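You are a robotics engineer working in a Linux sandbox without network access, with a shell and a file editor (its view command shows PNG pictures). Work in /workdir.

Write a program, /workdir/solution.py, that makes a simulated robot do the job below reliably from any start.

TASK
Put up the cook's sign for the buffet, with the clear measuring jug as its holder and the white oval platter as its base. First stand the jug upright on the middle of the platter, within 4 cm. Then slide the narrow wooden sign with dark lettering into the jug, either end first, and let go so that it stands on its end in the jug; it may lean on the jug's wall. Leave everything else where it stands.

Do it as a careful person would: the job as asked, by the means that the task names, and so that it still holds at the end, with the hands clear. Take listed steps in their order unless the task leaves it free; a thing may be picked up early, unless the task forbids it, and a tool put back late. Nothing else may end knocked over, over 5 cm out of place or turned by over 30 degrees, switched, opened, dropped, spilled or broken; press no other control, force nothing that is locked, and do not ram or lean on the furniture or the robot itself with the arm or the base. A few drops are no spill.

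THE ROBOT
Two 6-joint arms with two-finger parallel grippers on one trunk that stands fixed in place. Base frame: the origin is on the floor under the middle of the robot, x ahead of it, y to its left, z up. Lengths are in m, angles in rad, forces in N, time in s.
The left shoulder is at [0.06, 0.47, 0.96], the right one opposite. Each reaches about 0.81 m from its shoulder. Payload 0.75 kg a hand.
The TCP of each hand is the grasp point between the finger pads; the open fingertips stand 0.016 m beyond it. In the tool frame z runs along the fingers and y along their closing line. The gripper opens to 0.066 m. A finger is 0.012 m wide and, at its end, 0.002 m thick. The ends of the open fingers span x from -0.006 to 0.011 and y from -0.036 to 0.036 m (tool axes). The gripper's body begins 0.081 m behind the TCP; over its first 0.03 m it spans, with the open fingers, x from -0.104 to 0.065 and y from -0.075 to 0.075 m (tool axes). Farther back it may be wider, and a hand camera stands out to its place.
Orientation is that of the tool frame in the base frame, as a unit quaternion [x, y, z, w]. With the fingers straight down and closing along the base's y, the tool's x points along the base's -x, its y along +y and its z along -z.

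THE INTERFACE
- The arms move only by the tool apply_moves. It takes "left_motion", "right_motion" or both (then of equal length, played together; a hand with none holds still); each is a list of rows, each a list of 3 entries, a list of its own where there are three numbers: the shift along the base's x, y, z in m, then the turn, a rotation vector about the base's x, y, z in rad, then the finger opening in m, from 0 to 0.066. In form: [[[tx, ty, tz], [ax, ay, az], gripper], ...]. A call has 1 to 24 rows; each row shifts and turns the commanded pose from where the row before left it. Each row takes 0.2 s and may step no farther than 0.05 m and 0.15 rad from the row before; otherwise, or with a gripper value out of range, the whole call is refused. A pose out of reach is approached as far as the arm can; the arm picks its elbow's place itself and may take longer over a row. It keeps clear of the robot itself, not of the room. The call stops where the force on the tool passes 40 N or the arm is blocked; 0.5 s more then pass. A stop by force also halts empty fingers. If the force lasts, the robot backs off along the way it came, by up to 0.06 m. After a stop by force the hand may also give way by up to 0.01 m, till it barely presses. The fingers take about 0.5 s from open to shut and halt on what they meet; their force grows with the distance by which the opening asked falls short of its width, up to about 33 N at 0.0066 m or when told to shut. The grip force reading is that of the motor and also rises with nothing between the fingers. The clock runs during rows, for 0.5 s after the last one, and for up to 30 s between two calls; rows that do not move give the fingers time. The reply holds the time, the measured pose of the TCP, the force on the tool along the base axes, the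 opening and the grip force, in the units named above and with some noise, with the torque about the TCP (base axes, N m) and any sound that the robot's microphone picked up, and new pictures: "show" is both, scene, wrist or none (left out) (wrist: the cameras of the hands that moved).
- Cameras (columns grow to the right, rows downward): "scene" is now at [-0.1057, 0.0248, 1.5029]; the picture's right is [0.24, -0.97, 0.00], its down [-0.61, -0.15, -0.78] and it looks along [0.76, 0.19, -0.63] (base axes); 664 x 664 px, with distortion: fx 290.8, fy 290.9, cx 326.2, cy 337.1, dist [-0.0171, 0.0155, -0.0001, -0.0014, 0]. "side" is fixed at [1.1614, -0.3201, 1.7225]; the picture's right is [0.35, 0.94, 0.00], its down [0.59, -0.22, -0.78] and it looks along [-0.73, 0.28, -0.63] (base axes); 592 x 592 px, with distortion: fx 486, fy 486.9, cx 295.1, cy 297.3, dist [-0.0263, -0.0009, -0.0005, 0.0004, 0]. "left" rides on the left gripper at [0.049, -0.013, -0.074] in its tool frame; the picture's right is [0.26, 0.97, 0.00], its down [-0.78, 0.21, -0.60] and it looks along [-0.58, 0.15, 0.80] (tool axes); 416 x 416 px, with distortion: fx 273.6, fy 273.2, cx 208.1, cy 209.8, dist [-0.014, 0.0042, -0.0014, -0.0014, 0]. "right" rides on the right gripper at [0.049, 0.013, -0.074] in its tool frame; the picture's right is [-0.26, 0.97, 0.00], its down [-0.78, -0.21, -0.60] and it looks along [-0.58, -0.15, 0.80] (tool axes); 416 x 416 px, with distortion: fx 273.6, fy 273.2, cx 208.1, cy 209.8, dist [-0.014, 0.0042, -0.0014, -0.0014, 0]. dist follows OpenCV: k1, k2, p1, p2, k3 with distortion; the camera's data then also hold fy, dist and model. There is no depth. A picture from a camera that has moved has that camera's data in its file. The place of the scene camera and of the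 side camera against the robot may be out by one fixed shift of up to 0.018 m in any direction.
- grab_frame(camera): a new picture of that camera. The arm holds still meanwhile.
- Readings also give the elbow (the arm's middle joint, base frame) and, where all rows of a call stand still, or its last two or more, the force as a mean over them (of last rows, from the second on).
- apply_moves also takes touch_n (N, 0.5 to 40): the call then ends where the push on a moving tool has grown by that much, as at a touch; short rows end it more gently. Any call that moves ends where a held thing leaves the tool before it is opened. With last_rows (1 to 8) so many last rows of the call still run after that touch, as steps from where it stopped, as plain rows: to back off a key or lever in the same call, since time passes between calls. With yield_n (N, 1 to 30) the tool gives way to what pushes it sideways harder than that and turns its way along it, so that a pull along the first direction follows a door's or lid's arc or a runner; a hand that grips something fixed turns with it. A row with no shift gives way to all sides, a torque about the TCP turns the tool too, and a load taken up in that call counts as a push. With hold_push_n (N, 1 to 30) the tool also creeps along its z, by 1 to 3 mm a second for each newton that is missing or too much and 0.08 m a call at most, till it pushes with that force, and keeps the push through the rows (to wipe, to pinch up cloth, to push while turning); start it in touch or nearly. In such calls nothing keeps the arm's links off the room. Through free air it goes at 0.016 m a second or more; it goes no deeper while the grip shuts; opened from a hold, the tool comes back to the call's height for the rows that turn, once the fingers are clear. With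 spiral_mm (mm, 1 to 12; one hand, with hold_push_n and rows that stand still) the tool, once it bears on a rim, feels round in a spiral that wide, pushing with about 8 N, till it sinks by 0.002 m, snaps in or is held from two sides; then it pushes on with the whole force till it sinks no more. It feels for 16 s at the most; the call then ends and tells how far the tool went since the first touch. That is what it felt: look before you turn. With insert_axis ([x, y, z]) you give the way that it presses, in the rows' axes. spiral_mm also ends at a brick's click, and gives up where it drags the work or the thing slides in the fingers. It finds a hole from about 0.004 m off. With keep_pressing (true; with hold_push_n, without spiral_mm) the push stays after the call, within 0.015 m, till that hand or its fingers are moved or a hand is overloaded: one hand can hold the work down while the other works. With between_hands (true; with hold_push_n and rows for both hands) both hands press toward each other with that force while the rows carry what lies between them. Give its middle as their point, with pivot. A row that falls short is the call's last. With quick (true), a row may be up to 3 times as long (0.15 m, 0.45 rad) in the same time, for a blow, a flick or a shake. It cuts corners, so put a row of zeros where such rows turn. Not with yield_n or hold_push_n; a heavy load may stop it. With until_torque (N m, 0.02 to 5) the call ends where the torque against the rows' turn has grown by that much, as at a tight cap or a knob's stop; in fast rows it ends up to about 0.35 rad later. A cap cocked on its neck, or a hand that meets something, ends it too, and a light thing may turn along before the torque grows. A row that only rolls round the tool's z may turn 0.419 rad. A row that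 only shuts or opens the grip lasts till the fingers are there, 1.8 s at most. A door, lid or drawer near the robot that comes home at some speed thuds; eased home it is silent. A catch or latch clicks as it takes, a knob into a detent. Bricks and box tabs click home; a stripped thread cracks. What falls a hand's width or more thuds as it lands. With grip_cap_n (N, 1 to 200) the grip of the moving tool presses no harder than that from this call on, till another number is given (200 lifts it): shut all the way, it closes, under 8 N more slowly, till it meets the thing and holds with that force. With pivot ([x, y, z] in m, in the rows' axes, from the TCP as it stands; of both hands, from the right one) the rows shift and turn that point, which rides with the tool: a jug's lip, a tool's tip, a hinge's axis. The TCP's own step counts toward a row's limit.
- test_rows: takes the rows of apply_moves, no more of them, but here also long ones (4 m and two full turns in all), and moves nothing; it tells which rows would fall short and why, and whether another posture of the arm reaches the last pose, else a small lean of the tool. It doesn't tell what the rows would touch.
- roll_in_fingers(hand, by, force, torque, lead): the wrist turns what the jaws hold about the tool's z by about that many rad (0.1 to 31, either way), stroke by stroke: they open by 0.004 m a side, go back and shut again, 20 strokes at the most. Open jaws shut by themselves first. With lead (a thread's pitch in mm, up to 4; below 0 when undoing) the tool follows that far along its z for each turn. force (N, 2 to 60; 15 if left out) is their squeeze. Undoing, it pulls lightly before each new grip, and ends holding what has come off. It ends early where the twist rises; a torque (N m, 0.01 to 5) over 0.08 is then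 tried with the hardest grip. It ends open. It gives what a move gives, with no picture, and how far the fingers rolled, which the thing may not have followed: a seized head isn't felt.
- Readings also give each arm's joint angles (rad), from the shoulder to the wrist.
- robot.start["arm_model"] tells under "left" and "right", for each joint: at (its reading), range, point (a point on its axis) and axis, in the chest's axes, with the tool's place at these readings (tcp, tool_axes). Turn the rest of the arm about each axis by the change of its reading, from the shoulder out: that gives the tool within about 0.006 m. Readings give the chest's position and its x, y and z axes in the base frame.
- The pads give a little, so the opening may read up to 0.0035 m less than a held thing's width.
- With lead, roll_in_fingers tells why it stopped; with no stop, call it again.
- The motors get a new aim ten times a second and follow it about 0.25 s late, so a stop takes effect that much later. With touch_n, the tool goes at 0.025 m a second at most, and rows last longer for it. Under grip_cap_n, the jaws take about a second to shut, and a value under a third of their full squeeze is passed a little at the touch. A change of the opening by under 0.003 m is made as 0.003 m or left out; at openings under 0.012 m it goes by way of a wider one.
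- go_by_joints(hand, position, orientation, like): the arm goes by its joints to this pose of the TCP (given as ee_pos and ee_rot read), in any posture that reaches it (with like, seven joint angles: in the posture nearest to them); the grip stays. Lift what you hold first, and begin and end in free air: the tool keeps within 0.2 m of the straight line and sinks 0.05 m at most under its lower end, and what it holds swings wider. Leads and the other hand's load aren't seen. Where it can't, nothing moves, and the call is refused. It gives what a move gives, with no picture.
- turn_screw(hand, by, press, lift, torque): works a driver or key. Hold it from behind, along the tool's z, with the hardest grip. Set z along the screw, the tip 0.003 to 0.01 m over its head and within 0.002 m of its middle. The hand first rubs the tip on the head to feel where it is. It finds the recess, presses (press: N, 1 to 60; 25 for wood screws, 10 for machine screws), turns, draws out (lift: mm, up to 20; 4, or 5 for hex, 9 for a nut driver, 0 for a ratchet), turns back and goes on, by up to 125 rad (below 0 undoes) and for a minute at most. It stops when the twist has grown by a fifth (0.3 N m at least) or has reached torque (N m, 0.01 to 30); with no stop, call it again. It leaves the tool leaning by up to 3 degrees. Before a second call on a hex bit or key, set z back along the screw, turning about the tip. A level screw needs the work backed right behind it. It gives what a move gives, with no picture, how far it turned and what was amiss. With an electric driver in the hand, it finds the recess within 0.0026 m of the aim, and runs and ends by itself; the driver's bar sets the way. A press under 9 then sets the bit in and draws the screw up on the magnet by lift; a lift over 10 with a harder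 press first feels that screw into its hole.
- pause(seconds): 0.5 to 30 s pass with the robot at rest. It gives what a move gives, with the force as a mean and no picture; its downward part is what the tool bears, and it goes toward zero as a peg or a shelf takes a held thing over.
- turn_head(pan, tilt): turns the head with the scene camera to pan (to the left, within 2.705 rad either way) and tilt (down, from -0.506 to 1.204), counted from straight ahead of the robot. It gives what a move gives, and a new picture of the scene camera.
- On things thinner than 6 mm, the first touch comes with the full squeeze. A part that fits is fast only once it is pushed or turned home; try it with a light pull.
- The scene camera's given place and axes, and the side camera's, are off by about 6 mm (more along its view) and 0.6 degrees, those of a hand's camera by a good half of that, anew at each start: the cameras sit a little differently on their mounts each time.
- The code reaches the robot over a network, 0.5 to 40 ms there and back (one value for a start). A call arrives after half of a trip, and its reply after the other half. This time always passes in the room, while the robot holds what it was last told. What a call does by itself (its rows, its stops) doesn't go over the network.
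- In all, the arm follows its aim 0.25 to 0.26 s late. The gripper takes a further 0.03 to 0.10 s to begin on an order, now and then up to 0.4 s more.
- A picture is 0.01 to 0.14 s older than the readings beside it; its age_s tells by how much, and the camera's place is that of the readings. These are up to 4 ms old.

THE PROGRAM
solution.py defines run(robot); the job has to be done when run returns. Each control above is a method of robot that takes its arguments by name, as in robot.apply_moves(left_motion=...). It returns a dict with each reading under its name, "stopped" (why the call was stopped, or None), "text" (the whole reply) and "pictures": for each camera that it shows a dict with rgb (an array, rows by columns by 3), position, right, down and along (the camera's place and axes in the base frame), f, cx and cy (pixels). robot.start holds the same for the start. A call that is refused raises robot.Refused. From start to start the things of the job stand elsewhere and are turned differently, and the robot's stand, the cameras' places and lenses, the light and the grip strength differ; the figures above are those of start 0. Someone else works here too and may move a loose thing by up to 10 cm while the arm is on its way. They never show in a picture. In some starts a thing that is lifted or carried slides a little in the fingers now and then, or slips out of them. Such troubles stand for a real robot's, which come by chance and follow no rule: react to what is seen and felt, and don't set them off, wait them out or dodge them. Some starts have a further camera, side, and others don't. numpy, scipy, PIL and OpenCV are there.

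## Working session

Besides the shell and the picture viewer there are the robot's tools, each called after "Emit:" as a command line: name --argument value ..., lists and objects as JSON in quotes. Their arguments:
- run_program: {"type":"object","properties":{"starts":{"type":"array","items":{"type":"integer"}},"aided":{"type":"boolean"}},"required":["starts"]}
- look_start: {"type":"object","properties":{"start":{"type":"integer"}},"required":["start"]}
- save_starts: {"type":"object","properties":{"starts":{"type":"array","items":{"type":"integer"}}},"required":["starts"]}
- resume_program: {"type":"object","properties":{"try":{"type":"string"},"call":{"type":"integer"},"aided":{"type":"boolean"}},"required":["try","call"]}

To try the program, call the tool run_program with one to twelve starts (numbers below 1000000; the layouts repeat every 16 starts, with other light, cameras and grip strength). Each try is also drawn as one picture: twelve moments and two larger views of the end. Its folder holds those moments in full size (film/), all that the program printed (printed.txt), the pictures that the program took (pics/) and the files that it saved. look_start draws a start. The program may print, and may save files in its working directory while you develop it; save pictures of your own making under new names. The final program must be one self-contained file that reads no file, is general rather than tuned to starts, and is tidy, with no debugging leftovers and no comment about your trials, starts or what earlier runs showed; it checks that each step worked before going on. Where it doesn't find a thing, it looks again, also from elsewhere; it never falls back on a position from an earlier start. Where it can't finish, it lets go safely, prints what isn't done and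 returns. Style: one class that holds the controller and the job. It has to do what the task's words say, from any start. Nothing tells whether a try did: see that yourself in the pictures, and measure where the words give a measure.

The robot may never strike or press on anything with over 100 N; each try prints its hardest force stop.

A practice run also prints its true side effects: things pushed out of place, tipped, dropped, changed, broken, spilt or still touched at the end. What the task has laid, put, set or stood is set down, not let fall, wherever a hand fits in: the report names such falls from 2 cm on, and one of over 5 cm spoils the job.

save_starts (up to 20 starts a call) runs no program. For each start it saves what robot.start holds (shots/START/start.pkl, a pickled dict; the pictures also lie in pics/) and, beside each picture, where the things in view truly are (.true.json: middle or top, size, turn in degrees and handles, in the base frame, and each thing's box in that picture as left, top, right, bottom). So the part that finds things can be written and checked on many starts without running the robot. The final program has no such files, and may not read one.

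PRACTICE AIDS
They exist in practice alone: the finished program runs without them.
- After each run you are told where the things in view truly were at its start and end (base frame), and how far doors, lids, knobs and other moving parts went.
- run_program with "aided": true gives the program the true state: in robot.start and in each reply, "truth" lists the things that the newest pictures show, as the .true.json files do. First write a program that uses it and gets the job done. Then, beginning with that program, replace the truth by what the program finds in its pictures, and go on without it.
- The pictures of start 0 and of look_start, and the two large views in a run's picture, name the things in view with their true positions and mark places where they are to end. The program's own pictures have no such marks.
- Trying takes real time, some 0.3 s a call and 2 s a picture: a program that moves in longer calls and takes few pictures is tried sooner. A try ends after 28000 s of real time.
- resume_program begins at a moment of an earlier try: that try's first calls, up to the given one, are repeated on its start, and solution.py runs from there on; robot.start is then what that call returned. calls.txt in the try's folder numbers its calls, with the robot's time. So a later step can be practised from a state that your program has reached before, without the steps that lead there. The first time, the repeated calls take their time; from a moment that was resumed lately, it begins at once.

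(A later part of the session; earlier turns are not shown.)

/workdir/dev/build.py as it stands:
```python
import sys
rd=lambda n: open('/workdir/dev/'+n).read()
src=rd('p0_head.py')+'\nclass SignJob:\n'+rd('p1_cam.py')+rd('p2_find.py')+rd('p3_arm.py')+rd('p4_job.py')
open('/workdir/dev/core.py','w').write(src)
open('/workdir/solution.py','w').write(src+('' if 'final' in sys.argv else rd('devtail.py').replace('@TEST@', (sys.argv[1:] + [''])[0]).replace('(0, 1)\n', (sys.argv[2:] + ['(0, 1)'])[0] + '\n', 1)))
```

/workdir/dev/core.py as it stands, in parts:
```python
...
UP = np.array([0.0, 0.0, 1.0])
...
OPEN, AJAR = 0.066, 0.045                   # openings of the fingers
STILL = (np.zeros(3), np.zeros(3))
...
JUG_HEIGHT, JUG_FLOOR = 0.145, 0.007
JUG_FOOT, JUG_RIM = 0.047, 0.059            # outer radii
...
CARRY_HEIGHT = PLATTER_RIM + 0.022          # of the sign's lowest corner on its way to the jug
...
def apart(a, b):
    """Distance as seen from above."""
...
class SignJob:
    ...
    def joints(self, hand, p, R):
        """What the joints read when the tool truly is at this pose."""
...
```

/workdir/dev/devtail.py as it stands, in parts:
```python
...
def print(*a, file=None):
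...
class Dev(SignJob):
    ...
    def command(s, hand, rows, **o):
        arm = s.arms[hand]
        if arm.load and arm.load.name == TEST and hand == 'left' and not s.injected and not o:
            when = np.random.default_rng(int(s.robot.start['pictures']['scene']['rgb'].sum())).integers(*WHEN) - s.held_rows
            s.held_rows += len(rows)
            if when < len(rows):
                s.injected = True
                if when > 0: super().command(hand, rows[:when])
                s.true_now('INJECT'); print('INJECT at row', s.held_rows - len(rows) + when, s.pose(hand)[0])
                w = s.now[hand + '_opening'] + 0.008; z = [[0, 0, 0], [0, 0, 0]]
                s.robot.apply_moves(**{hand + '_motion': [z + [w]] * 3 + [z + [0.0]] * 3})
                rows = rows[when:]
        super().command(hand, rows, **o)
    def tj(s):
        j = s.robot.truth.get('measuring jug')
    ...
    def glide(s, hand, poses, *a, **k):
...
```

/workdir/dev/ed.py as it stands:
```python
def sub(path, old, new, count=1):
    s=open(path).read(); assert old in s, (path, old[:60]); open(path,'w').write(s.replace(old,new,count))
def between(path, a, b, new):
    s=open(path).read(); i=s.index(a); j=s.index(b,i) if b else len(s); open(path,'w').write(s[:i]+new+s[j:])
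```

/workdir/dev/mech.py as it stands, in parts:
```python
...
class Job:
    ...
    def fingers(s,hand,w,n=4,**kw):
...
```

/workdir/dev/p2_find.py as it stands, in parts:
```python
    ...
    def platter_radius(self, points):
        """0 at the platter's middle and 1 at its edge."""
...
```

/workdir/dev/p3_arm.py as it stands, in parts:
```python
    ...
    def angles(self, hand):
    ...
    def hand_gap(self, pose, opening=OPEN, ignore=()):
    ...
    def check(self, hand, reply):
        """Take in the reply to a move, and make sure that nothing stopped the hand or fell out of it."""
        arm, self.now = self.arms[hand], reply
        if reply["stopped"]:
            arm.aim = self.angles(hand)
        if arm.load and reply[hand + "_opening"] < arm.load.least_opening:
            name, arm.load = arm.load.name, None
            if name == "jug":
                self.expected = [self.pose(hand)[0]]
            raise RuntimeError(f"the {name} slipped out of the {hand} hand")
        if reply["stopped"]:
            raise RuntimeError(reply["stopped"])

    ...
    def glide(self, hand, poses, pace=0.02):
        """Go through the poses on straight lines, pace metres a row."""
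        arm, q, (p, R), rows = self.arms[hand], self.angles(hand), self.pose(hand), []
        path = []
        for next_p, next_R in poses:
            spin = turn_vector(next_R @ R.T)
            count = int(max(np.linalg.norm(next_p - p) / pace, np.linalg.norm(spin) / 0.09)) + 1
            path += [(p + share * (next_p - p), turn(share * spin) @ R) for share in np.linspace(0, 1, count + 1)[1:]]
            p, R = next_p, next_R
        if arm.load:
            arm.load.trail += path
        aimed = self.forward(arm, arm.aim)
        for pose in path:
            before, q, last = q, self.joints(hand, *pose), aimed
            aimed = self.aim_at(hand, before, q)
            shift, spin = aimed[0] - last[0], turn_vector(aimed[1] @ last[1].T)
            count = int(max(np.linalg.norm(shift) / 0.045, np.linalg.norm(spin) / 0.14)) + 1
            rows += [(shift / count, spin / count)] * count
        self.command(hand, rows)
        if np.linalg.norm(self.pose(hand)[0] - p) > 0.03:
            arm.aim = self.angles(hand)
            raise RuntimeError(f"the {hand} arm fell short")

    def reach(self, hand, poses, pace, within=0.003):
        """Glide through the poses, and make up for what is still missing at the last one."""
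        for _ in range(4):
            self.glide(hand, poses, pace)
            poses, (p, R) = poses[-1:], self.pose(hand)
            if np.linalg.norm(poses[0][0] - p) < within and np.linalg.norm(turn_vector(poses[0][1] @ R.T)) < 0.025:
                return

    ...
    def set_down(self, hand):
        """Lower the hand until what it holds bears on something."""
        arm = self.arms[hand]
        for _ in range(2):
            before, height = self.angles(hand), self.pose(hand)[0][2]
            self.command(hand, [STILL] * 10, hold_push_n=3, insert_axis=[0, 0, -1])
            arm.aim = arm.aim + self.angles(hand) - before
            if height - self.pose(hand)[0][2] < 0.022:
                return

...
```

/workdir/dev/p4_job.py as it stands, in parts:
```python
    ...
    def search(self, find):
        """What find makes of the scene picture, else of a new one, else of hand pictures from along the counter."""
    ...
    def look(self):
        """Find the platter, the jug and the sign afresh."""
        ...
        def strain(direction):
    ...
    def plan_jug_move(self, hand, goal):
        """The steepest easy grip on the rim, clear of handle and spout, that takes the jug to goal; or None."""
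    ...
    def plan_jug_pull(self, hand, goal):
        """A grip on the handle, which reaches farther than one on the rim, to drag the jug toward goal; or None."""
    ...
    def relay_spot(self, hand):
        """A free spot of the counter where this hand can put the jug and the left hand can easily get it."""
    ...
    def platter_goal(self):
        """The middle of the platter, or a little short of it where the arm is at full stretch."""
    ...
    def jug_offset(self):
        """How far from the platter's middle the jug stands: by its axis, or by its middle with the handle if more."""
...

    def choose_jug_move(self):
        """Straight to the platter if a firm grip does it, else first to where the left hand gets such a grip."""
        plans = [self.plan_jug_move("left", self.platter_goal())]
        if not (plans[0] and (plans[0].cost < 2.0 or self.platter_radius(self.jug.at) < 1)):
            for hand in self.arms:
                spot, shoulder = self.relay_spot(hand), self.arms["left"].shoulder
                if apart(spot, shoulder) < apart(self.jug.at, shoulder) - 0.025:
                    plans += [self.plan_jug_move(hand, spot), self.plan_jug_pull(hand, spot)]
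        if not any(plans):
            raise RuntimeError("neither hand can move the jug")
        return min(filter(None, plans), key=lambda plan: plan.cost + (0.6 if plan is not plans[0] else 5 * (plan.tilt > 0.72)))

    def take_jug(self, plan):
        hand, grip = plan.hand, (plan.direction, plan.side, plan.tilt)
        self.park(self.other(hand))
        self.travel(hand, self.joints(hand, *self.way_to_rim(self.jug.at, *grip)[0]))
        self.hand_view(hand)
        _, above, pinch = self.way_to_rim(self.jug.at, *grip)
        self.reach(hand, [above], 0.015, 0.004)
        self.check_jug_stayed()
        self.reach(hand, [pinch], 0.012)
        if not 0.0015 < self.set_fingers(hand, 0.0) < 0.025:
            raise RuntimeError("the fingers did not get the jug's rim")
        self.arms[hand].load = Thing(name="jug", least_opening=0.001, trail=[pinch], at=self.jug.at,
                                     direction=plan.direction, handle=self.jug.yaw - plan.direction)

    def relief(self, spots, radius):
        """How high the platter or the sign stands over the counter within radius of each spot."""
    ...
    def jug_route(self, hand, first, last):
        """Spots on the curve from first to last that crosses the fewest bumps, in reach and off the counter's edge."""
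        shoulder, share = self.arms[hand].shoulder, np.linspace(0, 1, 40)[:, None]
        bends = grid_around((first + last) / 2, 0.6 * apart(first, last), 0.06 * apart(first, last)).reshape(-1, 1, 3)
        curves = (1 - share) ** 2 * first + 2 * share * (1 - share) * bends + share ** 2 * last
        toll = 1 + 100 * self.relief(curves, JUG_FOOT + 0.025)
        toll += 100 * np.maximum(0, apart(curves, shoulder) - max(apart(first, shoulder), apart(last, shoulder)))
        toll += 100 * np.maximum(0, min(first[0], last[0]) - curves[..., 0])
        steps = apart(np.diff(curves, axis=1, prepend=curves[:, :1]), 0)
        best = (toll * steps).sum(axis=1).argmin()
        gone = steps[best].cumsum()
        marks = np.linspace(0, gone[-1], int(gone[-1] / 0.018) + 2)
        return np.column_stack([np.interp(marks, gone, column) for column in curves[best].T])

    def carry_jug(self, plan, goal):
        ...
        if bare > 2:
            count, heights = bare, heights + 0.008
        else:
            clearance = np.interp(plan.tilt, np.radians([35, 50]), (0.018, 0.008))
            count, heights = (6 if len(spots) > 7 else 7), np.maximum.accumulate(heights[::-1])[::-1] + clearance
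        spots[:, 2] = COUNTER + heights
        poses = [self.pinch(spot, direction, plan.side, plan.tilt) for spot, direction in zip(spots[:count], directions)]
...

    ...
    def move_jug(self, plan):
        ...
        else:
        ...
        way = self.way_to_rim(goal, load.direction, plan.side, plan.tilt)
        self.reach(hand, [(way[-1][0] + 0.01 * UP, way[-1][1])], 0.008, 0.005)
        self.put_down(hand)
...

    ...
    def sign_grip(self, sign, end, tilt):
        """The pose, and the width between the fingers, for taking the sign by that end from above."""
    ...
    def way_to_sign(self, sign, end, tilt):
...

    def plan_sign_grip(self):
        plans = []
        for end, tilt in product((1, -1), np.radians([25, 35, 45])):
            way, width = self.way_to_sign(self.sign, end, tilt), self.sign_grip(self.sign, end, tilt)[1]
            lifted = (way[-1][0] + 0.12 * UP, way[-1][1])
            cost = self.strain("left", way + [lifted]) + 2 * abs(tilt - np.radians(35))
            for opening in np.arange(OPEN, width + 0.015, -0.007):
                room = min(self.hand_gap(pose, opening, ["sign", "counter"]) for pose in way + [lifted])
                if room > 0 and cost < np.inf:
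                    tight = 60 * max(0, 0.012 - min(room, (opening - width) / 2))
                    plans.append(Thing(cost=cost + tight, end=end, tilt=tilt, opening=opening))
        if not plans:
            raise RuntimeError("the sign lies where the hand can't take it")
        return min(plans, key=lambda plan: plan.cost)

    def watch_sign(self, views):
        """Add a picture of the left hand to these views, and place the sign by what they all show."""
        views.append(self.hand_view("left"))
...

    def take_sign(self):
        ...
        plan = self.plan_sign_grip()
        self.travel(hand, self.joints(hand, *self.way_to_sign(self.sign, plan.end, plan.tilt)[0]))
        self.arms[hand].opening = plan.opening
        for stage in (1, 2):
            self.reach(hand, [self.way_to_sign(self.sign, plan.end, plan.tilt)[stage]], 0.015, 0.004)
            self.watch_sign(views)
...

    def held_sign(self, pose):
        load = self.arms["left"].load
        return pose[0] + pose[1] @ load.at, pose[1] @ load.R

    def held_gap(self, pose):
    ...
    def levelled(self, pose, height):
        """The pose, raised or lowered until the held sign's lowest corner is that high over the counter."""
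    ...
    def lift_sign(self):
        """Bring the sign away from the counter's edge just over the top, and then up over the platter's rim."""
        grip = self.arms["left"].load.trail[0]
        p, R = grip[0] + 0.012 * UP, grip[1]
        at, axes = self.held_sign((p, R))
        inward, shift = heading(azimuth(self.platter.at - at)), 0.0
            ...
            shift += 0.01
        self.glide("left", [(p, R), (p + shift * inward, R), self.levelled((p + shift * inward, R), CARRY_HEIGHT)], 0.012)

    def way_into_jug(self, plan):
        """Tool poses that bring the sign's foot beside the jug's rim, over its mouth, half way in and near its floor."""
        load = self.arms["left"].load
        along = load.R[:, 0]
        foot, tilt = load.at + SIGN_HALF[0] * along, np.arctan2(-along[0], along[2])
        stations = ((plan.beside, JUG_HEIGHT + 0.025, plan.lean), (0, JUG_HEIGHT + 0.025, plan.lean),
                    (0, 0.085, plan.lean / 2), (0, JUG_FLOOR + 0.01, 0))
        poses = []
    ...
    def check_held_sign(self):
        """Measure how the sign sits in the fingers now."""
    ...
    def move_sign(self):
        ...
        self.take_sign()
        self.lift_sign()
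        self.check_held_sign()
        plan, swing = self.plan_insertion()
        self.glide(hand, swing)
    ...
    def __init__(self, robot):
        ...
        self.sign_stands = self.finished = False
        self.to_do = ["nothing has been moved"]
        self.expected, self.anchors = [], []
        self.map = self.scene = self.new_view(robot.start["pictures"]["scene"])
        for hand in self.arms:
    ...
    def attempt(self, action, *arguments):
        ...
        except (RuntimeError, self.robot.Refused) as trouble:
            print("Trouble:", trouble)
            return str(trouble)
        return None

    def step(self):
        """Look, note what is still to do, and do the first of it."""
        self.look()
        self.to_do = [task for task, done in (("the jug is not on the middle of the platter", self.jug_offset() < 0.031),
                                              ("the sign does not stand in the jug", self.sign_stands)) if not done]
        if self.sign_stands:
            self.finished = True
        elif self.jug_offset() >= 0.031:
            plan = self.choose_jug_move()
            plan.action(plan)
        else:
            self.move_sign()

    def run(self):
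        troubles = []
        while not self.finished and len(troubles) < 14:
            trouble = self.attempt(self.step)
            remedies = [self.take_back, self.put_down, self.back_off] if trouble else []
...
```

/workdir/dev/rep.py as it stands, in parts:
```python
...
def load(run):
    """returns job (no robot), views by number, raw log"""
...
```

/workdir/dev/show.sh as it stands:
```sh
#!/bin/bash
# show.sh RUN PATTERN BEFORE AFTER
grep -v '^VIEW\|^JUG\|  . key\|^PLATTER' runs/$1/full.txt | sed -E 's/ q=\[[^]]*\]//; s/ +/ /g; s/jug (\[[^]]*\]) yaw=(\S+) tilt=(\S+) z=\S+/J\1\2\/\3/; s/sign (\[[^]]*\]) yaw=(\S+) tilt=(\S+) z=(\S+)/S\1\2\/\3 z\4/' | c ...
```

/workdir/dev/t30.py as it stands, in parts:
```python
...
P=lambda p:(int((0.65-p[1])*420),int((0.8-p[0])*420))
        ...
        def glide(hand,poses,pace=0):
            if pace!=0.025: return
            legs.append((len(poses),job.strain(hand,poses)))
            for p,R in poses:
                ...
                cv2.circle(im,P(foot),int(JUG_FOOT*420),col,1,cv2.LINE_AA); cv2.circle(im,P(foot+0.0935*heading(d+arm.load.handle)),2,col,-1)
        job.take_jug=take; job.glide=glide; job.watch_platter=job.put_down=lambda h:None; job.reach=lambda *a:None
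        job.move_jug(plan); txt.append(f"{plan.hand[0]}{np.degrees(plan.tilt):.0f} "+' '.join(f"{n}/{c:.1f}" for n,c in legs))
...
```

View /workdir/runs/015_start110/film.png

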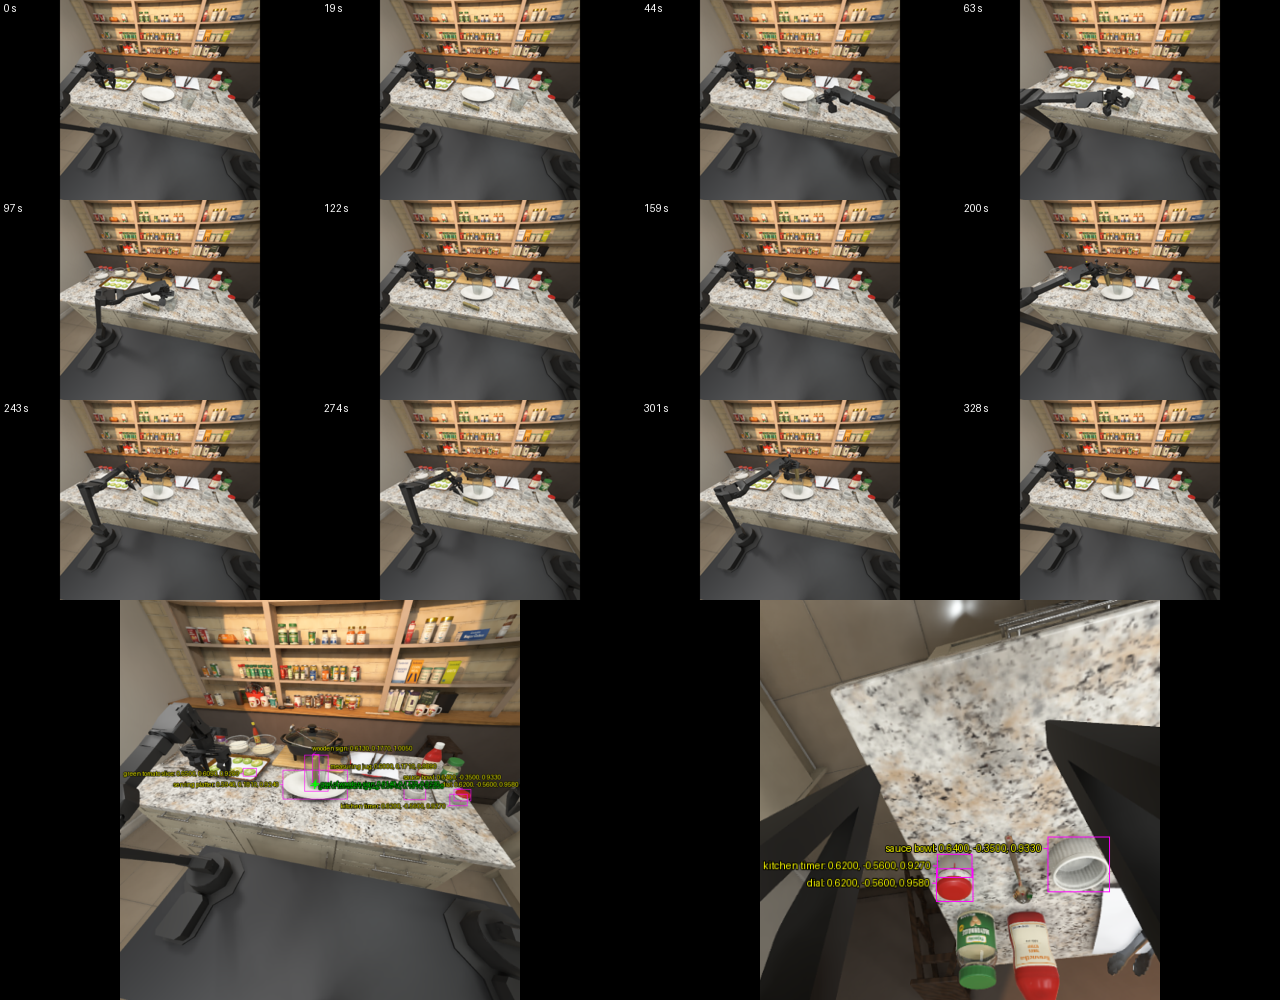

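```bash
cd /workdir; grep -v '^VIEW\|^JUG\|  . key' runs/015_start110/full.txt | sed -E 's/ sign \[.*//; s/ q=\[[^]]*\]//; s/ +/ /g' | cut -c1-150 | awk '/CHOSE left/{f=1} f' | grep -v go_by | head -48; python3 - <<'E'
import pickle
log=pickle.load(open('/workdir/runs/015_start110/log.pkl','rb')); n=0; last=None
for name,kw,r in log[1:]:
    if name in('view','find_jug'): continue
    n+=1
    for o in r.get('truth') or []:
        if o['name']=='serving platter' and (o['centre'],o['yaw'])!=last: last=(o['centre'],o['yaw']); print(n,name,last)
E
```

```text
CHOSE left [0.572 0.168 0.916] 27
 . 60 apply left t=88.2 p=[0.3554,0.0439,1.0759] F=[-2.5,3.6,2.4] o=0.066 
 . miss [ 0.2 0.3 -5.1] 0.6
 . 61 apply left t=88.9 p=[0.3555,0.0433,1.0765] F=[-1.7,7.3,-8.4] o=0.066 
 . miss [ 0.3 -0.3 -4.5] 0.5
 . 62 apply left t=89.8 p=[0.3552,0.0431,1.0826] F=[1.0,-3.7,-4.7] o=0.066 
 . miss [ 0. -0.5 1.6] 0.4
NOTE stayed?
 . 64 apply left t=91.6 p=[0.3784,0.0412,1.0218] F=[0.5,-3.4,6.2] o=0.066 
 . miss [-0.6 -2.4 -3.8] 0.5
 . 65 apply left t=92.3 p=[0.3805,0.0439,1.0211] F=[6.9,-15.5,0.9] o=0.066 
 . miss [ 1.4 0.3 -4.5] 0.5
 . 66 apply left t=93.0 p=[0.3782,0.0441,1.0215] F=[4.5,-6.6,-4.0] o=0.066 
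 . miss [-0.9 0.5 -4.1] 0.9
 . 67 apply left t=93.8 p=[0.3785,0.0441,1.0288] F=[9.0,-19.7,4.4] o=0.066 
 . miss [-0.6 0.5 3.1] 0.6
TRUE before fingers 67 0.066 0.066 jug [0.358, -0.011, 0.982] yaw=-167.0 tilt=0 z=0.91
 . 68 apply left t=95.5 p=[0.3794,0.044,1.0295] F=[10.5,-21.3,4.7] o=0.006 
TRUE fingers 0.000->0.006 68 0.006 0.066 jug [0.366, -0.013, 0.984] yaw=-161.0 tilt=2 z=0.908
 . 69 apply left t=96.3 p=[0.3787,0.0428,1.0294] F=[-11.4,19.6,-9.0] o=0.006 
 . miss [-0.4 -0.9 -4.2] 0.8
 . 70 apply left t=97.4 p=[0.4162,0.0772,1.0295] F=[12.7,-21.8,3.9] o=0.006 
 . miss [-1.1 -0.5 -4.5] 0.6
TRUE carried 70 0.006 0.066 jug [0.402, 0.02, 0.984] yaw=-161.0 tilt=2 z=0.91
PLATTER [71, 72] None None
 . 73 apply left t=99.5 p=[0.4178,0.0777,1.0671] F=[-12.3,20.2,-11.0] o=0.005 
 . miss [ 0.5 -0.2 -4.4] 0.7
 . 74 apply left t=101.0 p=[0.4715,0.1192,1.0678] F=[-12.5,4.2,-0.2] o=0.0067 
 . miss [-10.1 -14.6 -3.3] 2.1
TRUE carried 74 0.0067 0.066 jug [0.45, 0.057, 1.02] yaw=-163.0 tilt=10 z=0.931
PLATTER [75, 76] at=[0.58 0.18 0.916] yaw=90 score=0.54 err=[-10. -6.]
 . 77 apply left t=102.5 p=[0.4907,0.1453,1.0712] F=[5.2,-6.4,-2.4] o=0.0058 
 . miss [ 9. 11.5 -0.2] 1.5
 . 78 apply left t=104.0 p=[0.5543,0.1844,1.0581] F=[-4.5,3.0,0.4] o=0.0055 
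 . miss [ 2.6 0.8 -1.5] 0.2
TRUE carried 78 0.0055 0.066 jug [0.54, 0.129, 0.997] yaw=-161.0 tilt=3 z=0.921
PLATTER [79, 80] at=[0.592 0.184 0.916] yaw=95 score=0.57 err=[ 2. -2.]
 . 81 apply left t=105.3 p=[0.5524,0.1825,1.0655] F=[-21.7,15.6,-13.0] o=0.0055 
 . miss [ 0.7 -1.1 -5.2] 0.7
 . 82 apply left t=106.8 p=[0.6042,0.2343,1.0476] F=[-23.8,11.8,-9.1] o=0.0053 
 . miss [ 0.7 -4.1 -0.7] 0.5
TRUE carried 82 0.0053 0.066 jug [0.595, 0.175, 0.989] yaw=-157.0 tilt=1 z=0.916
PLATTER [83, 84] at=[0.596 0.188 0.916] yaw=100 score=0.71 err=[6. 2.]
 . 85 apply left t=108.1 p=[0.6034,0.2377,1.0471] F=[23.2,-14.4,12.5] o=0.0053 
 . miss [-0.1 -0.6 6.8] 1.2
 . 86 apply left t=108.8 p=[0.6035,0.2401,1.0466] F=[16.6,-10.7,22.1] o=0.0053 
 . miss [-0. 1.8 6.2] 0.9
 . 87 apply left t=109.6 p=[0.6038,0.239,1.0466] F=[-18.9,11.3,2.9] o=0.0053 
1 grab_frame ([0.57, 0.17, 0.924], -90.0)
74 apply_moves ([0.589, 0.186, 0.924], -85.0)
75 grab_frame ([0.59, 0.186, 0.924], -84.0)
134 apply_moves ([0.59, 0.185, 0.924], -85.0)
135 apply_moves ([0.592, 0.183, 0.924], -85.0)
153 apply_moves ([0.594, 0.181, 0.924], -86.0)
```

```bash
cd /workdir; cat > dev/t35.py <<'E'
import pickle,sys,glob,re,numpy as np
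for run in sorted(sum((glob.glob(f'runs/{a}*') for a in sys.argv[1:]),[])):
    L=open(run+'/full.txt').read().split('\n'); out=[]; miss=None
    for l in L:
        m=re.search(r'miss \[(.*)\]',l)
        if m: miss=float(m[1].split()[2])
        if l.startswith('CHOSE'): out.append('|'+l[6]+l.split()[-1][:2])
        m=re.search(r'TRUE (fingers 0.000\S+|carried) .*jug \[.*?\] yaw=\S+ tilt=(\S+) z=(\S+)',l)
        if m and not(m[1]!='carried' and float(m[1].split('>')[1])>0.012): out.append((f"g{miss:+.0f}" if m[1]!='carried' else f"{(float(m[3])-.91)*1000:.0f}/{m[2]}({miss:+.0f})"))
    print(run[5:],*out)
E
python3 dev/t35.py 013 014 015
```

```text
013_start100 |r40 g-2 12/7(+1) |l27 g-1 1/6(-5) 44/6(-1) 25/6(-6) 23/6(-1)
013_start101 |r27 g-1 -4/5(-3) |l27 g-2 -2/3(-4) 33/3(-6) 33/4(-1) 12/4(-4)
013_start102 |r27 g-3 9/2(-3) |l27 g-2 5/1(-6) 45/3(-0) 29/2(-5) 22/3(-0)
013_start103 |r50 g+1 -2/2(+3) |l27 g-1 4/1(-5) 41/2(-4) 34/2(-2) 19/1(-4)
013_start96 |l45 |l62 g-1 -1/2(+2)
013_start97 |l27 g-2 3/1(-6) 47/1(-2) 38/1(-3) 19/1(-7)
013_start98 |r31 g-2 -8/7(-2) |l27 g-0 38/2(-5) 31/3(+2) 18/2(-2)
013_start99 |r27 g-1 -4/5(-2) |l35 g-0 31/1(-15) -3/3(-6) 28/3(-14) 32/4(-6) 16/4(-8)
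014_start100 |l-0 |r31 g+2 4/5(-2) |l27 g-1 3/1(-6) |l27 g+1 30/3(-5) 31/3(-1) 13/3(-1)
014_start103 |l-0 g+1 |l27 g-0 8/2(-3) 40/2(-9) 42/3(+3) 15/6(-4)
014_start104 |l-0 |l35 g-1 -1/2(-6) 36/3(-6) 27/2(-6) 22/3(+2)
014_start96 |r-0 |l27 g+1 -1/1(-4) 34/1(-8) 31/2(-1) 14/2(-5)
015_start105 |r27 g-0 5/1(-5) |l27 g-2 8/11(+3) 28/10(-3) 15/12(-4) -5/16(-4) |l27 g-2 23/1(-3)
015_start106 |r27 g+1 4/1(-2) |l27 g-1 14/5(+6) |l35 g-1 22/1(-0) 40/3(-2) 25/3(-8) 14/3(-7)
015_start107 |r27 g-1 -4/4(-3) |l27 g-1 42/1(-4) 31/1(-3) 20/1(-4)
015_start108 |r27 |r27 g-1 -7/6(-1) |l27 g-1 10/1(+1) 46/1(-1) 35/1(-5) 21/1(-4)
015_start109 |r27 g-3 6/2(-4) |l27 g-2 44/2(-4) 38/2(+1) 22/1(-3)
015_start110 |r27 |r27 g+1 -8/8(-1) |l27 g+3 0/2(-4) 21/10(-3) 11/3(-2) 6/1(-1)
015_start111 |r27 g-0 6/2(-4) |l27 |r27 g-1 7/1(-1) |l27 g-2 -10/9(+0) 23/9(-5) 16/9(-6) 6/9(-0)
015_start113 |l27 g-2 -1/2(-3) 29/4(-2) 16/7(-3) 1/7(-2)
```

```bash
cd /workdir; dev/show.sh 015_start106 "fell short" 22 12 | grep -v miss; echo; dev/show.sh 015_start107 "fell short" 16 2 | grep -v miss
```

```text
SIGN [107, 114, 117, 119] at=[0.472 0.119 0.932] d=[0.102 0.995 0.012] up=[0.012 0. 1. ] ov=[0.91 0.95 0.96 0.91] err=[-2.7 0.1 0.3] yaw=84.0 tilt=0
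 . 120 apply left t=170.9 p=[0.4813,0.1916,0.9372] F=[5.1,-1.8,7.2] o=0.038 
TRUE before fingers 120 0.038 0.0657 J[0.637, 0.191, 0.989]-86.0/0 S[0.475, 0.119, 0.932]84.0/0 z0.91
 . 121 apply left t=172.4 p=[0.4808,0.1915,0.9356] F=[7.5,-1.0,8.2] o=0.0191 
TRUE fingers 0.000->0.0191 121 0.0191 0.0657 J[0.637, 0.191, 0.989]-86.0/0 S[0.474, 0.119, 0.932]85.0/0 z0.91
 . 122 apply left t=174.2 p=[0.4902,0.1978,0.9811] F=[0.0,0.4,-10.2] o=0.0191 
HELD [] at=[0.481 0.123 0.978] d=[-0.1 -0.995 -0.008] up=[-0.008 -0.009 1. ] ov=[0.92 0.95] err=[-3.2 -1.9 -0.5] yaw=85.0 tilt=1
 in hand [-57. 0. 40.] -> [-58.5 -0.7 41.1] angle [55. 55.8] nominal err=[-2.2 -0. -0.4]
PLAN insert h=0.050 aside=0.25 lean=0.24
 . 125 apply left t=178.2 p=[0.5043,0.2681,1.0662] F=[20.5,-8.6,7.4] o=0.0191 
TRUE INJECT 125 0.0191 0.0657 J[0.637, 0.191, 0.989]-86.0/0 S[0.494, 0.206, 1.028]80.0/40 z0.962
INJECT at row 22 [0.503 0.263 1.067]
 . 126 apply left t=181.6 p=[0.5041,0.2686,1.0662] F=[6.7,-3.0,4.2] o=0.0 
 . 127 apply left t=187.0 p=[0.5095,0.2936,1.1184] F=[13.9,-7.9,4.3] o=0.0 
Trouble: the sign slipped out of the left hand
TRUE before fingers 127 0.0 0.0657 J[0.637, 0.191, 0.989]-86.0/0 S[0.525, 0.258, 0.96]68.0/0 z0.938
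 . 128 apply left t=189.6 p=[0.5093,0.2933,1.1186] F=[1.0,1.8,0.8] o=0.0446 
TRUE fingers 0.045->0.0446 128 0.0446 0.0657 J[0.637, 0.191, 0.989]-86.0/0 S[0.525, 0.258, 0.96]68.0/0 z0.938
 . 129 apply left t=191.3 p=[0.4745,0.308,1.2177] F=[0.4,0.7,-9.0] o=0.0446 
Trouble: the left arm fell short
 . 130 go_by left t=192.8 p=[0.4044,0.4188,1.1717] F=[13.5,-4.9,9.7] o=0.0446 
 . 131 go_by left t=194.2 p=[0.2995,0.4693,1.1593] F=[11.9,-0.8,9.9] o=0.0446 
TRUE before fingers 131 0.0446 0.0657 J[0.637, 0.191, 0.989]-86.0/0 S[0.525, 0.258, 0.96]68.0/0 z0.938
 . 132 apply left t=196.6 p=[0.299,0.4693,1.1595] F=[0.0,-0.1,-0.7] o=0.0657 
TRUE fingers 0.066->0.0657 132 0.0657 0.0657 J[0.637, 0.191, 0.989]-86.0/0 S[0.525, 0.258, 0.96]68.0/0 z0.938
SIGN [133] at=[0.543 0.266 0.939] d=[0.366 0.931 0.002] up=[0.002 0.002 1. ] ov=[0.92] err=[ 17.7 7.7 -21.2] yaw=68.0 tilt=0
 . 134 go_by left t=199.2 p=[0.4494,0.3904,1.1684] F=[-15.1,3.7,-12.8] o=0.0657 
 . 135 go_by left t=201.0 p=[0.5516,0.234,1.1754] F=[-16.8,10.6,-12.1] o=0.0657 
 . 137 go_by left t=202.7 p=[0.5359,0.2043,1.1659] F=[-17.5,15.4,-14.1] o=0.0657 
SURVEY left [0.631 0.205] [136, 138] [0.631 0.205] yaw=273 err=[-4.9 -1.3] -1
SIGN standing [133, 136, 138] None None
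SIGN [133] at=[0.543 0.266 0.939] d=[0.366 0.931 0.002] up=[0.002 0.002 1. ] ov=[0.92] err=[ 17.7 7.7 -21.2] yaw=68.0 tilt=0

TRUE fingers 0.000->0.0192 77 0.0192 0.066 J[0.521, 0.09, 0.989]-74.0/0 S[0.268, 0.156, 0.933]-84.0/0 z0.91
 . 78 apply left t=107.2 p=[0.3406,0.2104,0.9889] F=[0.9,-0.4,-10.5] o=0.0193 
HELD [] at=[0.342 0.148 0.954] d=[ 0.09 -0.995 -0.031] up=[-0.031 -0.009 0.999] ov=[0.94 0.94] err=[-2.3 2.3 -1.5] yaw=-86.0 tilt=0
 in hand [-54.1 0. 40.7] -> [-36.7 -0.5 60. ] angle [55. 54.1] nominal err=[-1.2 -1.1 24.2]
PLAN insert h=0.050 aside=0.25 lean=0.12
 . 81 apply left t=108.6 p=[0.3398,0.2113,1.0251] F=[0.8,-1.1,-10.0] o=0.0193 
TRUE INJECT 81 0.0193 0.066 J[0.521, 0.09, 0.989]-74.0/0 S[0.343, 0.148, 0.989]-88.0/3 z0.963
INJECT at row 16 [0.336 0.214 1.019]
 . 82 apply left t=110.8 p=[0.3398,0.2113,1.0278] F=[2.3,-2.9,-7.2] o=0.0 
 . 83 apply left t=116.1 p=[0.3757,0.2296,1.1102] F=[10.0,-8.0,6.3] o=0.0 
Trouble: the sign slipped out of the left hand
TRUE before fingers 83 0.0 0.066 J[0.521, 0.09, 0.989]-74.0/0 S[0.345, 0.146, 0.932]-88.0/0 z0.91
 . 84 apply left t=117.6 p=[0.3756,0.2288,1.1103] F=[9.3,-10.9,6.6] o=0.0455 
TRUE fingers 0.045->0.0455 84 0.0455 0.066 J[0.521, 0.09, 0.989]-74.0/0 S[0.345, 0.146, 0.932]-88.0/0 z0.91
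 . 85 apply left t=119.3 p=[0.3639,0.2956,1.2346] F=[1.6,-1.0,-8.1] o=0.0455 
Trouble: the left arm fell short
 . 86 go_by left t=120.7 p=[0.3504,0.398,1.1844] F=[11.6,-3.6,10.0] o=0.0455 
 . 87 go_by left t=122.0 p=[0.3001,0.4695,1.1582] F=[12.7,-1.5,8.8] o=0.0455 
```

```bash
cd /workdir; grep '^SIGN\|Trouble' runs/015_start106/full.txt | tail -14 | cut -c1-170; ls runs/015_start106/pics | tail -30 | grep png | tr '\n' ' '
```

```text
SIGN standing [133, 136, 138] None None
SIGN [133] at=[0.543 0.266 0.939] d=[0.366 0.931 0.002] up=[0.002 0.002 1.   ] ov=[0.92] err=[ 17.7   7.7 -21.2] yaw=68.0 tilt=0
SIGN [133, 140] at=[0.522 0.258 0.957] d=[ 0.372  0.928 -0.007] up=[-0.007  0.02   1.   ] ov=[0.94 0.96] err=[-2.6 -0.3 -3.2] yaw=68.0 tilt=0
Trouble: the sign lies where the hand can't take it
SIGN [145] at=[0.543 0.265 0.939] d=[0.365 0.931 0.003] up=[0.003 0.002 1.   ] ov=[0.92] err=[ 17.6   7.5 -21.2] yaw=68.0 tilt=0
SIGN standing [145, 148, 150] None None
SIGN [145] at=[0.543 0.265 0.939] d=[0.365 0.931 0.003] up=[0.003 0.002 1.   ] ov=[0.92] err=[ 17.6   7.5 -21.2] yaw=68.0 tilt=0
SIGN [145, 152] at=[0.523 0.258 0.956] d=[ 0.373  0.928 -0.004] up=[-0.004  0.012  1.   ] ov=[0.93 0.97] err=[-2.5 -0.4 -3.6] yaw=68.0 tilt=0
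Trouble: the sign lies where the hand can't take it
SIGN [157] at=[0.543 0.266 0.939] d=[0.364 0.932 0.003] up=[0.003 0.002 1.   ] ov=[0.92] err=[ 17.8   7.7 -21.2] yaw=68.0 tilt=0
SIGN standing [157, 160, 162] None None
SIGN [157] at=[0.543 0.266 0.939] d=[0.364 0.932 0.003] up=[0.003 0.002 1.   ] ov=[0.92] err=[ 17.8   7.7 -21.2] yaw=68.0 tilt=0
SIGN [157, 164] at=[0.522 0.257 0.957] d=[ 0.373  0.928 -0.007] up=[-0.007  0.022  1.   ] ov=[0.94 0.97] err=[-2.9 -0.5 -2.8] yaw=68.0 tilt=0
Trouble: the sign lies where the hand can't take it
139_left.png 144_scene.png 145_left.png 155_scene.png 158_left.png 160_left.png 162_left.png 168_scene.png 171_left.png 173_left.png 175_left.png 181_scene.png 184_left.png 186_left.png 188_left.png 
```

```bash
cd /workdir/dev; python3 - <<'E'
from ed import *
f='p4_job.py'
sub(f,'''            count, heights = bare, heights + 0.008
        else:
            clearance = np.interp(plan.tilt, np.radians([35, 50]), (0.018, 0.008))
            count, heights = (6 if len(spots) > 7 else 7), np.maximum.accumulate(heights[::-1])[::-1] + clearance
''','''            count, heights = bare, heights + np.interp(plan.tilt, np.radians([35, 50]), (0.016, 0.008))
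        else:
            count, heights = (6 if len(spots) > 7 else 7), np.maximum.accumulate(heights[::-1])[::-1] + 0.026
''')
sub(f,"self.reach(hand, [(way[-1][0] + 0.01 * UP, way[-1][1])], 0.008, 0.005)","self.glide(hand, [(way[-1][0] + 0.016 * UP, way[-1][1])], 0.008)")
sub(f,'''                if apart(spot, shoulder) < apart(self.jug.at, shoulder) - 0.025:
''','''                nearer = apart(spot, shoulder) < apart(self.jug.at, shoulder) - 0.025
                if nearer and (plans[0] is None or self.relief(self.jug_route(hand, self.jug.at, spot), JUG_FOOT).max() < 0.001):
''')
sub(f,'''            print("Trouble:", trouble)
''','''            print("Trouble:", trouble)
            for hand, arm in self.arms.items():
                arm.aim = self.angles(hand)
''')
sub('p3_arm.py','''        if reply["stopped"]:
            arm.aim = self.angles(hand)
        if arm.load''','''        if arm.load''')
sub('p3_arm.py','''            arm.aim = self.angles(hand)
            raise RuntimeError(f"the {hand} arm fell short")''','''            raise RuntimeError(f"the {hand} arm fell short")''')
sub('p3_arm.py',"        for _ in range(2):\n            before, height","        for _ in range(4):\n            before, height")
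between(f,"    def plan_sign_grip(","    def watch_sign(",'''    def plan_sign_grip(self):
        """The easiest grip on either end of the sign that leaves room around the fingers."""
        plans = []
        for end, tilt, first in product((1, -1), np.radians([25, 35, 45]), (0, 1, 2)):
            way, width = self.way_to_sign(self.sign, end, tilt)[first:], self.sign_grip(self.sign, end, tilt)[1]
            way.append((way[-1][0] + 0.04 * UP, way[-1][1]))
            cost = self.strain("left", way) + 2 * abs(tilt - np.radians(35)) + 0.7 * first
            for opening in np.arange(OPEN, width + 0.015, -0.007) if cost < np.inf else ():
                room = min(self.hand_gap(pose, opening, ["sign", "counter"]) for pose in way)
                if room > 0:
                    tight = 60 * max(0, 0.012 - min(room, (opening - width) / 2))
                    plans.append(Thing(cost=cost + tight, end=end, tilt=tilt, first=first, opening=opening))
        if not plans:
            raise RuntimeError("the sign lies where the hand can't take it")
        return min(plans, key=lambda plan: plan.cost)

''')
sub(f,"self.way_to_sign(self.sign, plan.end, plan.tilt)[0]))","self.way_to_sign(self.sign, plan.end, plan.tilt)[plan.first]))")
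sub(f,"        for stage in (1, 2):\n","        for stage in range(max(1, plan.first), 3):\n")
sub(f,'''self.levelled((p + shift * inward, R), CARRY_HEIGHT)], 0.012)
''','''self.levelled((p + shift * inward, R), CARRY_HEIGHT)], 0.012)
        load.trail = load.trail[-1:]
        pinched = load.at @ load.R
        self.check_held_sign()
        if np.linalg.norm(load.at @ load.R - pinched) > 0.012:
            raise RuntimeError("the sign has slid in the fingers")
''')
sub(f,'''        grip = self.arms["left"].load.trail[0]
        p, R = grip[0] + 0.012 * UP, grip[1]
''','''        load = self.arms["left"].load
        p, R = load.trail[0][0] + 0.014 * UP, load.trail[0][1]
''')
sub(f,"        self.lift_sign()\n        self.check_held_sign()\n","        self.lift_sign()\n")
sub(f,"(0, JUG_FLOOR + 0.01, 0))","(0, JUG_FLOOR + 0.018, 0))")
between(f,"    def step(","    def run(",'''    def step(self):
        """Look, note what is still to do, and do the first of it."""
        self.look()
        self.to_do = [task for task, done in (("the jug is not on the middle of the platter", self.jug_offset() < 0.04),
                                              ("the sign does not stand in the jug", self.sign_stands)) if not done]
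        if self.sign_stands:
            self.finished = True
        elif self.jug_offset() < self.tolerance:
            self.tolerance = 0.036
            self.move_sign()
        else:
            if self.jug_offset() < 0.04:
                self.tolerance = min(self.tolerance + 0.005, 0.036)
            plan = self.choose_jug_move()
            plan.action(plan)

''')
sub(f,"        self.to_do = [\"nothing has been moved\"]\n","        self.to_do = [\"nothing has been moved\"]\n        self.tolerance = 0.027      # for the jug's place; it widens if trying again does not help\n")
sub('devtail.py',"rows = rows[when:]\n","rows = rows[when:]\n                super().command(hand, [STILL])\n")
E
python3 t30.py | cut -c1-100; python3 t31.py | cut -c1-100 | head -5; python3 build.py jug "(3, 30)"
```

```text
0 ['l40 5/0.6 5/0.5 5/0.0 5/0.0'] 0.008 0.5s
1 ['l27 7/0.0 5/0.0 5/0.0 4/0.0'] 0.008 0.2s
2 ['r31 10/0.0', 'l27 5/0.0 5/0.0 4/0.0'] 0.008 0.5s
3 ['r27 7/0.0', 'l40 9/0.5 5/0.9 5/0.9 5/0.7'] 0.020 0.5s
4 ['r40 11/0.2', 'l27 11/0.0 5/0.0 5/0.0 4/0.0'] 0.008 0.5s
5 ['r27 7/0.0', 'l27 9/0.0 5/0.0 5/0.0 5/0.0'] 0.008 0.6s
6 ['r27 4/0.1', 'l27 7/0.0 5/0.0 5/0.0 3/0.0'] 0.008 0.7sTraceback (most recent call last):
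  File "/workdir/dev/t30.py", line 37, in <module>
    job.move_jug(plan); txt.append(f"{plan.hand[0]}{np.degrees(plan.tilt):.0f} "+' '.join(f"{n}/{c:.1f}" for n,c in legs))
    ~~~~~~~~~~~~^^^^^^
  File "<string>", line 989, in move_jug
  File "/workdir/dev/t30.py", line 28, in take
    def take(plan): arm.load=Thing(name='jug',trail=[],at=job.jug.at,direction=plan.direction,handle=job.jug.yaw-plan.direction)
                                                                               ^^^^^^^^^^^^^^
AttributeError: 'types.SimpleNamespace' object has no attribute 'direction'
Traceback (most recent call last):
  File "/workdir/dev/t31.py", line 13, in <module>
    job.lift_sign(); shift=apart(path[1][0],path[0][0])
    ~~~~~~~~~~~~~^^
  File "<string>", line 1095, in lift_sign
  File "<string>", line 1135, in check_held_sign
  File "<string>", line 241, in scene_view
AttributeError: 'Rob' object has no attribute 'grab_frame'
```

```bash
cd /workdir/dev; python3 - <<'E'
from ed import *
f='p4_job.py'
between(f,"    def choose_jug_move(","    def take_jug(",'''    def choose_jug_move(self):
        """Straight to the platter if a firm grip does it, else first over bare counter to where the left hand gets one."""
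        direct, relays = self.plan_jug_move("left", self.platter_goal()), []
        if direct and (direct.cost < 2.0 or self.platter_radius(self.jug.at) < 1):
            return direct
        for hand in self.arms:
            spot, shoulder = self.relay_spot(hand), self.arms["left"].shoulder
            if apart(spot, shoulder) < apart(self.jug.at, shoulder) - 0.025:
                relays.append(self.plan_jug_pull(hand, spot))
                if direct is None or self.relief(self.jug_route(hand, self.jug.at, spot), JUG_FOOT).max() < 0.001:
                    relays.append(self.plan_jug_move(hand, spot))
        plan = min(filter(None, relays), key=lambda relay: relay.cost, default=direct)
        if plan is None:
            raise RuntimeError("neither hand can move the jug")
        return plan

''')
sub('t30.py',"        job.take_jug=take;","""        if hasattr(plan,'pull'):
            job.jug.at=job.jug.at+plan.pull[-1][0]-plan.pull[0][0]; txt.append(plan.hand[0]+'pull'); cv2.circle(im,P(job.jug.at),20,(0,0,0)); continue
        job.take_jug=take;""")
sub('t31.py',"job.glide=glide;","job.glide=glide; job.check_held_sign=lambda:None;")
E
python3 t30.py | cut -c1-100; python3 t31.py | cut -c1-100 | head -3; python3 build.py jug "(3, 30)"
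```

```text
0 ['r40 8/0.4', 'l27 5/0.0 4/0.0 5/0.4 5/0.3 4/0.0'] 0.008 0.6s
1 ['l27 7/0.0 5/0.0 5/0.0 4/0.0'] 0.008 0.2s
2 ['r31 10/0.0', 'l27 5/0.0 5/0.0 4/0.0'] 0.008 0.5s
3 ['r27 7/0.0', 'l40 9/0.5 5/0.9 5/0.9 5/0.7'] 0.020 0.6s
4 ['r40 11/0.2', 'l27 11/0.0 5/0.0 5/0.0 4/0.0'] 0.008 0.5s
5 ['r27 7/0.0', 'l27 9/0.0 5/0.0 5/0.0 5/0.0'] 0.008 0.6s
6 ['r27 4/0.1', 'l27 7/0.0 5/0.0 5/0.0 3/0.0'] 0.008 0.7s
7 ['lpull', 'l27 2/0.1 5/0.4 5/0.0 4/0.0'] 0.008 0.5s
8 ['r27 9/0.0', 'l27 5/0.0 5/0.1 5/0.0 4/0.0'] 0.008 0.6s
9 ['r27 6/0.0', 'l27 11/0.0 5/0.0 5/0.0 4/0.0'] 0.008 0.7s
10 ['r27 12/0.0', 'l35 3/0.1 5/inf 5/inf 5/0.7 3/0.4'] 0.012 0.5s
11 ['r27 15/0.0', 'l27 3/0.0 5/0.0 5/0.0 2/0.0'] 0.008 0.5s
12 ['r27 8/0.2', 'l27 11/0.0 5/0.0 5/0.0 4/0.0'] 0.008 0.6s
13 ['r27 9/0.0', 'l27 5/0.0 5/0.0 4/0.0'] 0.008 0.6s
14 ['r27 10/0.0', 'l27 3/0.0 5/0.0 5/0.1 3/0.2'] 0.008 0.6s
15 ['r27 9/0.0', 'l27 9/0.0 5/0.0 5/0.0 4/0.0'] 0.008 0.6s
0 end 1 tilt 35 shift 0.06 aside 0.25 lean 0.12 h 0.050 n 20 strain 0.09 maxstep 0.13 minq4 0.51 0.1
1 end 1 tilt 35 shift 0.07 aside 0.25 lean 0.12 h 0.050 n 21 strain 0.09 maxstep 0.12 minq4 0.51 0.1
2 end -1 tilt 35 shift 0.05 aside 0.40 lean 0.0 h 0.050 n 19 strain 0.00 maxstep 0.11 minq4 0.78 0.1
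```

```bash
cd /workdir/dev; python3 - <<'E'
from ed import *
f='p4_job.py'
sub(f,'''        toll = 1 + 100 * self.relief(curves, JUG_FOOT + 0.025)
        toll += 100 * np.maximum(0, apart(curves, shoulder) - max(apart(first, shoulder), apart(last, shoulder)))
        toll += 100 * np.maximum(0, min(first[0], last[0]) - curves[..., 0])
''','''        bumps = self.relief(curves, JUG_FOOT + 0.025)
        too_far = np.maximum(0, apart(curves, shoulder) + bumps - max(apart(first, shoulder), apart(last, shoulder), 0.6))
        too_near = np.maximum(0, min(first[0], last[0]) - curves[..., 0])
        toll = 0.01 + bumps + too_far + too_near
''')
sub('t30.py',"legs.append((len(poses),job.strain(hand,poses)))","legs.append((len(poses),min(job.joints(hand,*p)[2]-arm.straight for p in poses)))")
E
rm -f ../lay.png; python3 t30.py | cut -c1-100
```

```text
0 ['r40 8/0.6', 'l27 9/0.7 5/0.6 5/0.8 5/0.8'] 0.008 0.6s
1 ['l27 7/1.1 5/1.1 5/0.9 4/0.8'] 0.008 0.2s
2 ['r31 10/0.7', 'l27 5/0.9 5/0.9 4/1.0'] 0.008 0.5s
3 ['r27 7/0.8', 'l40 10/0.5 5/0.7 5/0.9 4/0.7'] 0.020 0.6s
4 ['r40 11/0.7', 'l27 11/0.9 5/1.0 5/1.1 4/1.1'] 0.008 0.5s
5 ['r27 7/1.0', 'l27 9/0.9 5/0.8 5/0.9 5/1.0'] 0.008 0.6s
6 ['r27 4/0.7', 'l27 7/0.9 5/1.0 5/1.0 3/1.0'] 0.008 0.7s
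7 ['lpull', 'l27 2/0.8 5/0.7 5/0.8 5/0.9'] 0.008 0.5s
8 ['r27 9/0.8', 'l27 5/0.9 5/0.7 5/0.8 4/0.8'] 0.008 0.7s
9 ['r27 6/0.9', 'l27 11/1.0 5/1.2 5/1.2 4/1.2'] 0.008 0.8s
10 ['r27 12/1.0', 'l35 10/1.1 5/1.6 4/1.6 5/1.2 6/0.6'] 0.012 0.6s
11 ['r27 15/1.3', 'l27 3/1.0 5/0.9 5/0.9 2/0.9'] 0.008 0.6s
12 ['r27 8/0.7', 'l27 11/0.9 5/0.9 5/0.8 5/0.8'] 0.008 0.7s
13 ['r27 9/0.8', 'l27 5/0.8 5/1.0 4/1.1'] 0.008 0.6s
14 ['r27 10/1.1', 'l27 3/1.0 5/0.8 5/0.8 3/0.7'] 0.008 0.6s
15 ['r27 9/1.2', 'l27 9/0.9 5/1.0 5/1.1 4/1.1'] 0.008 0.6s
```

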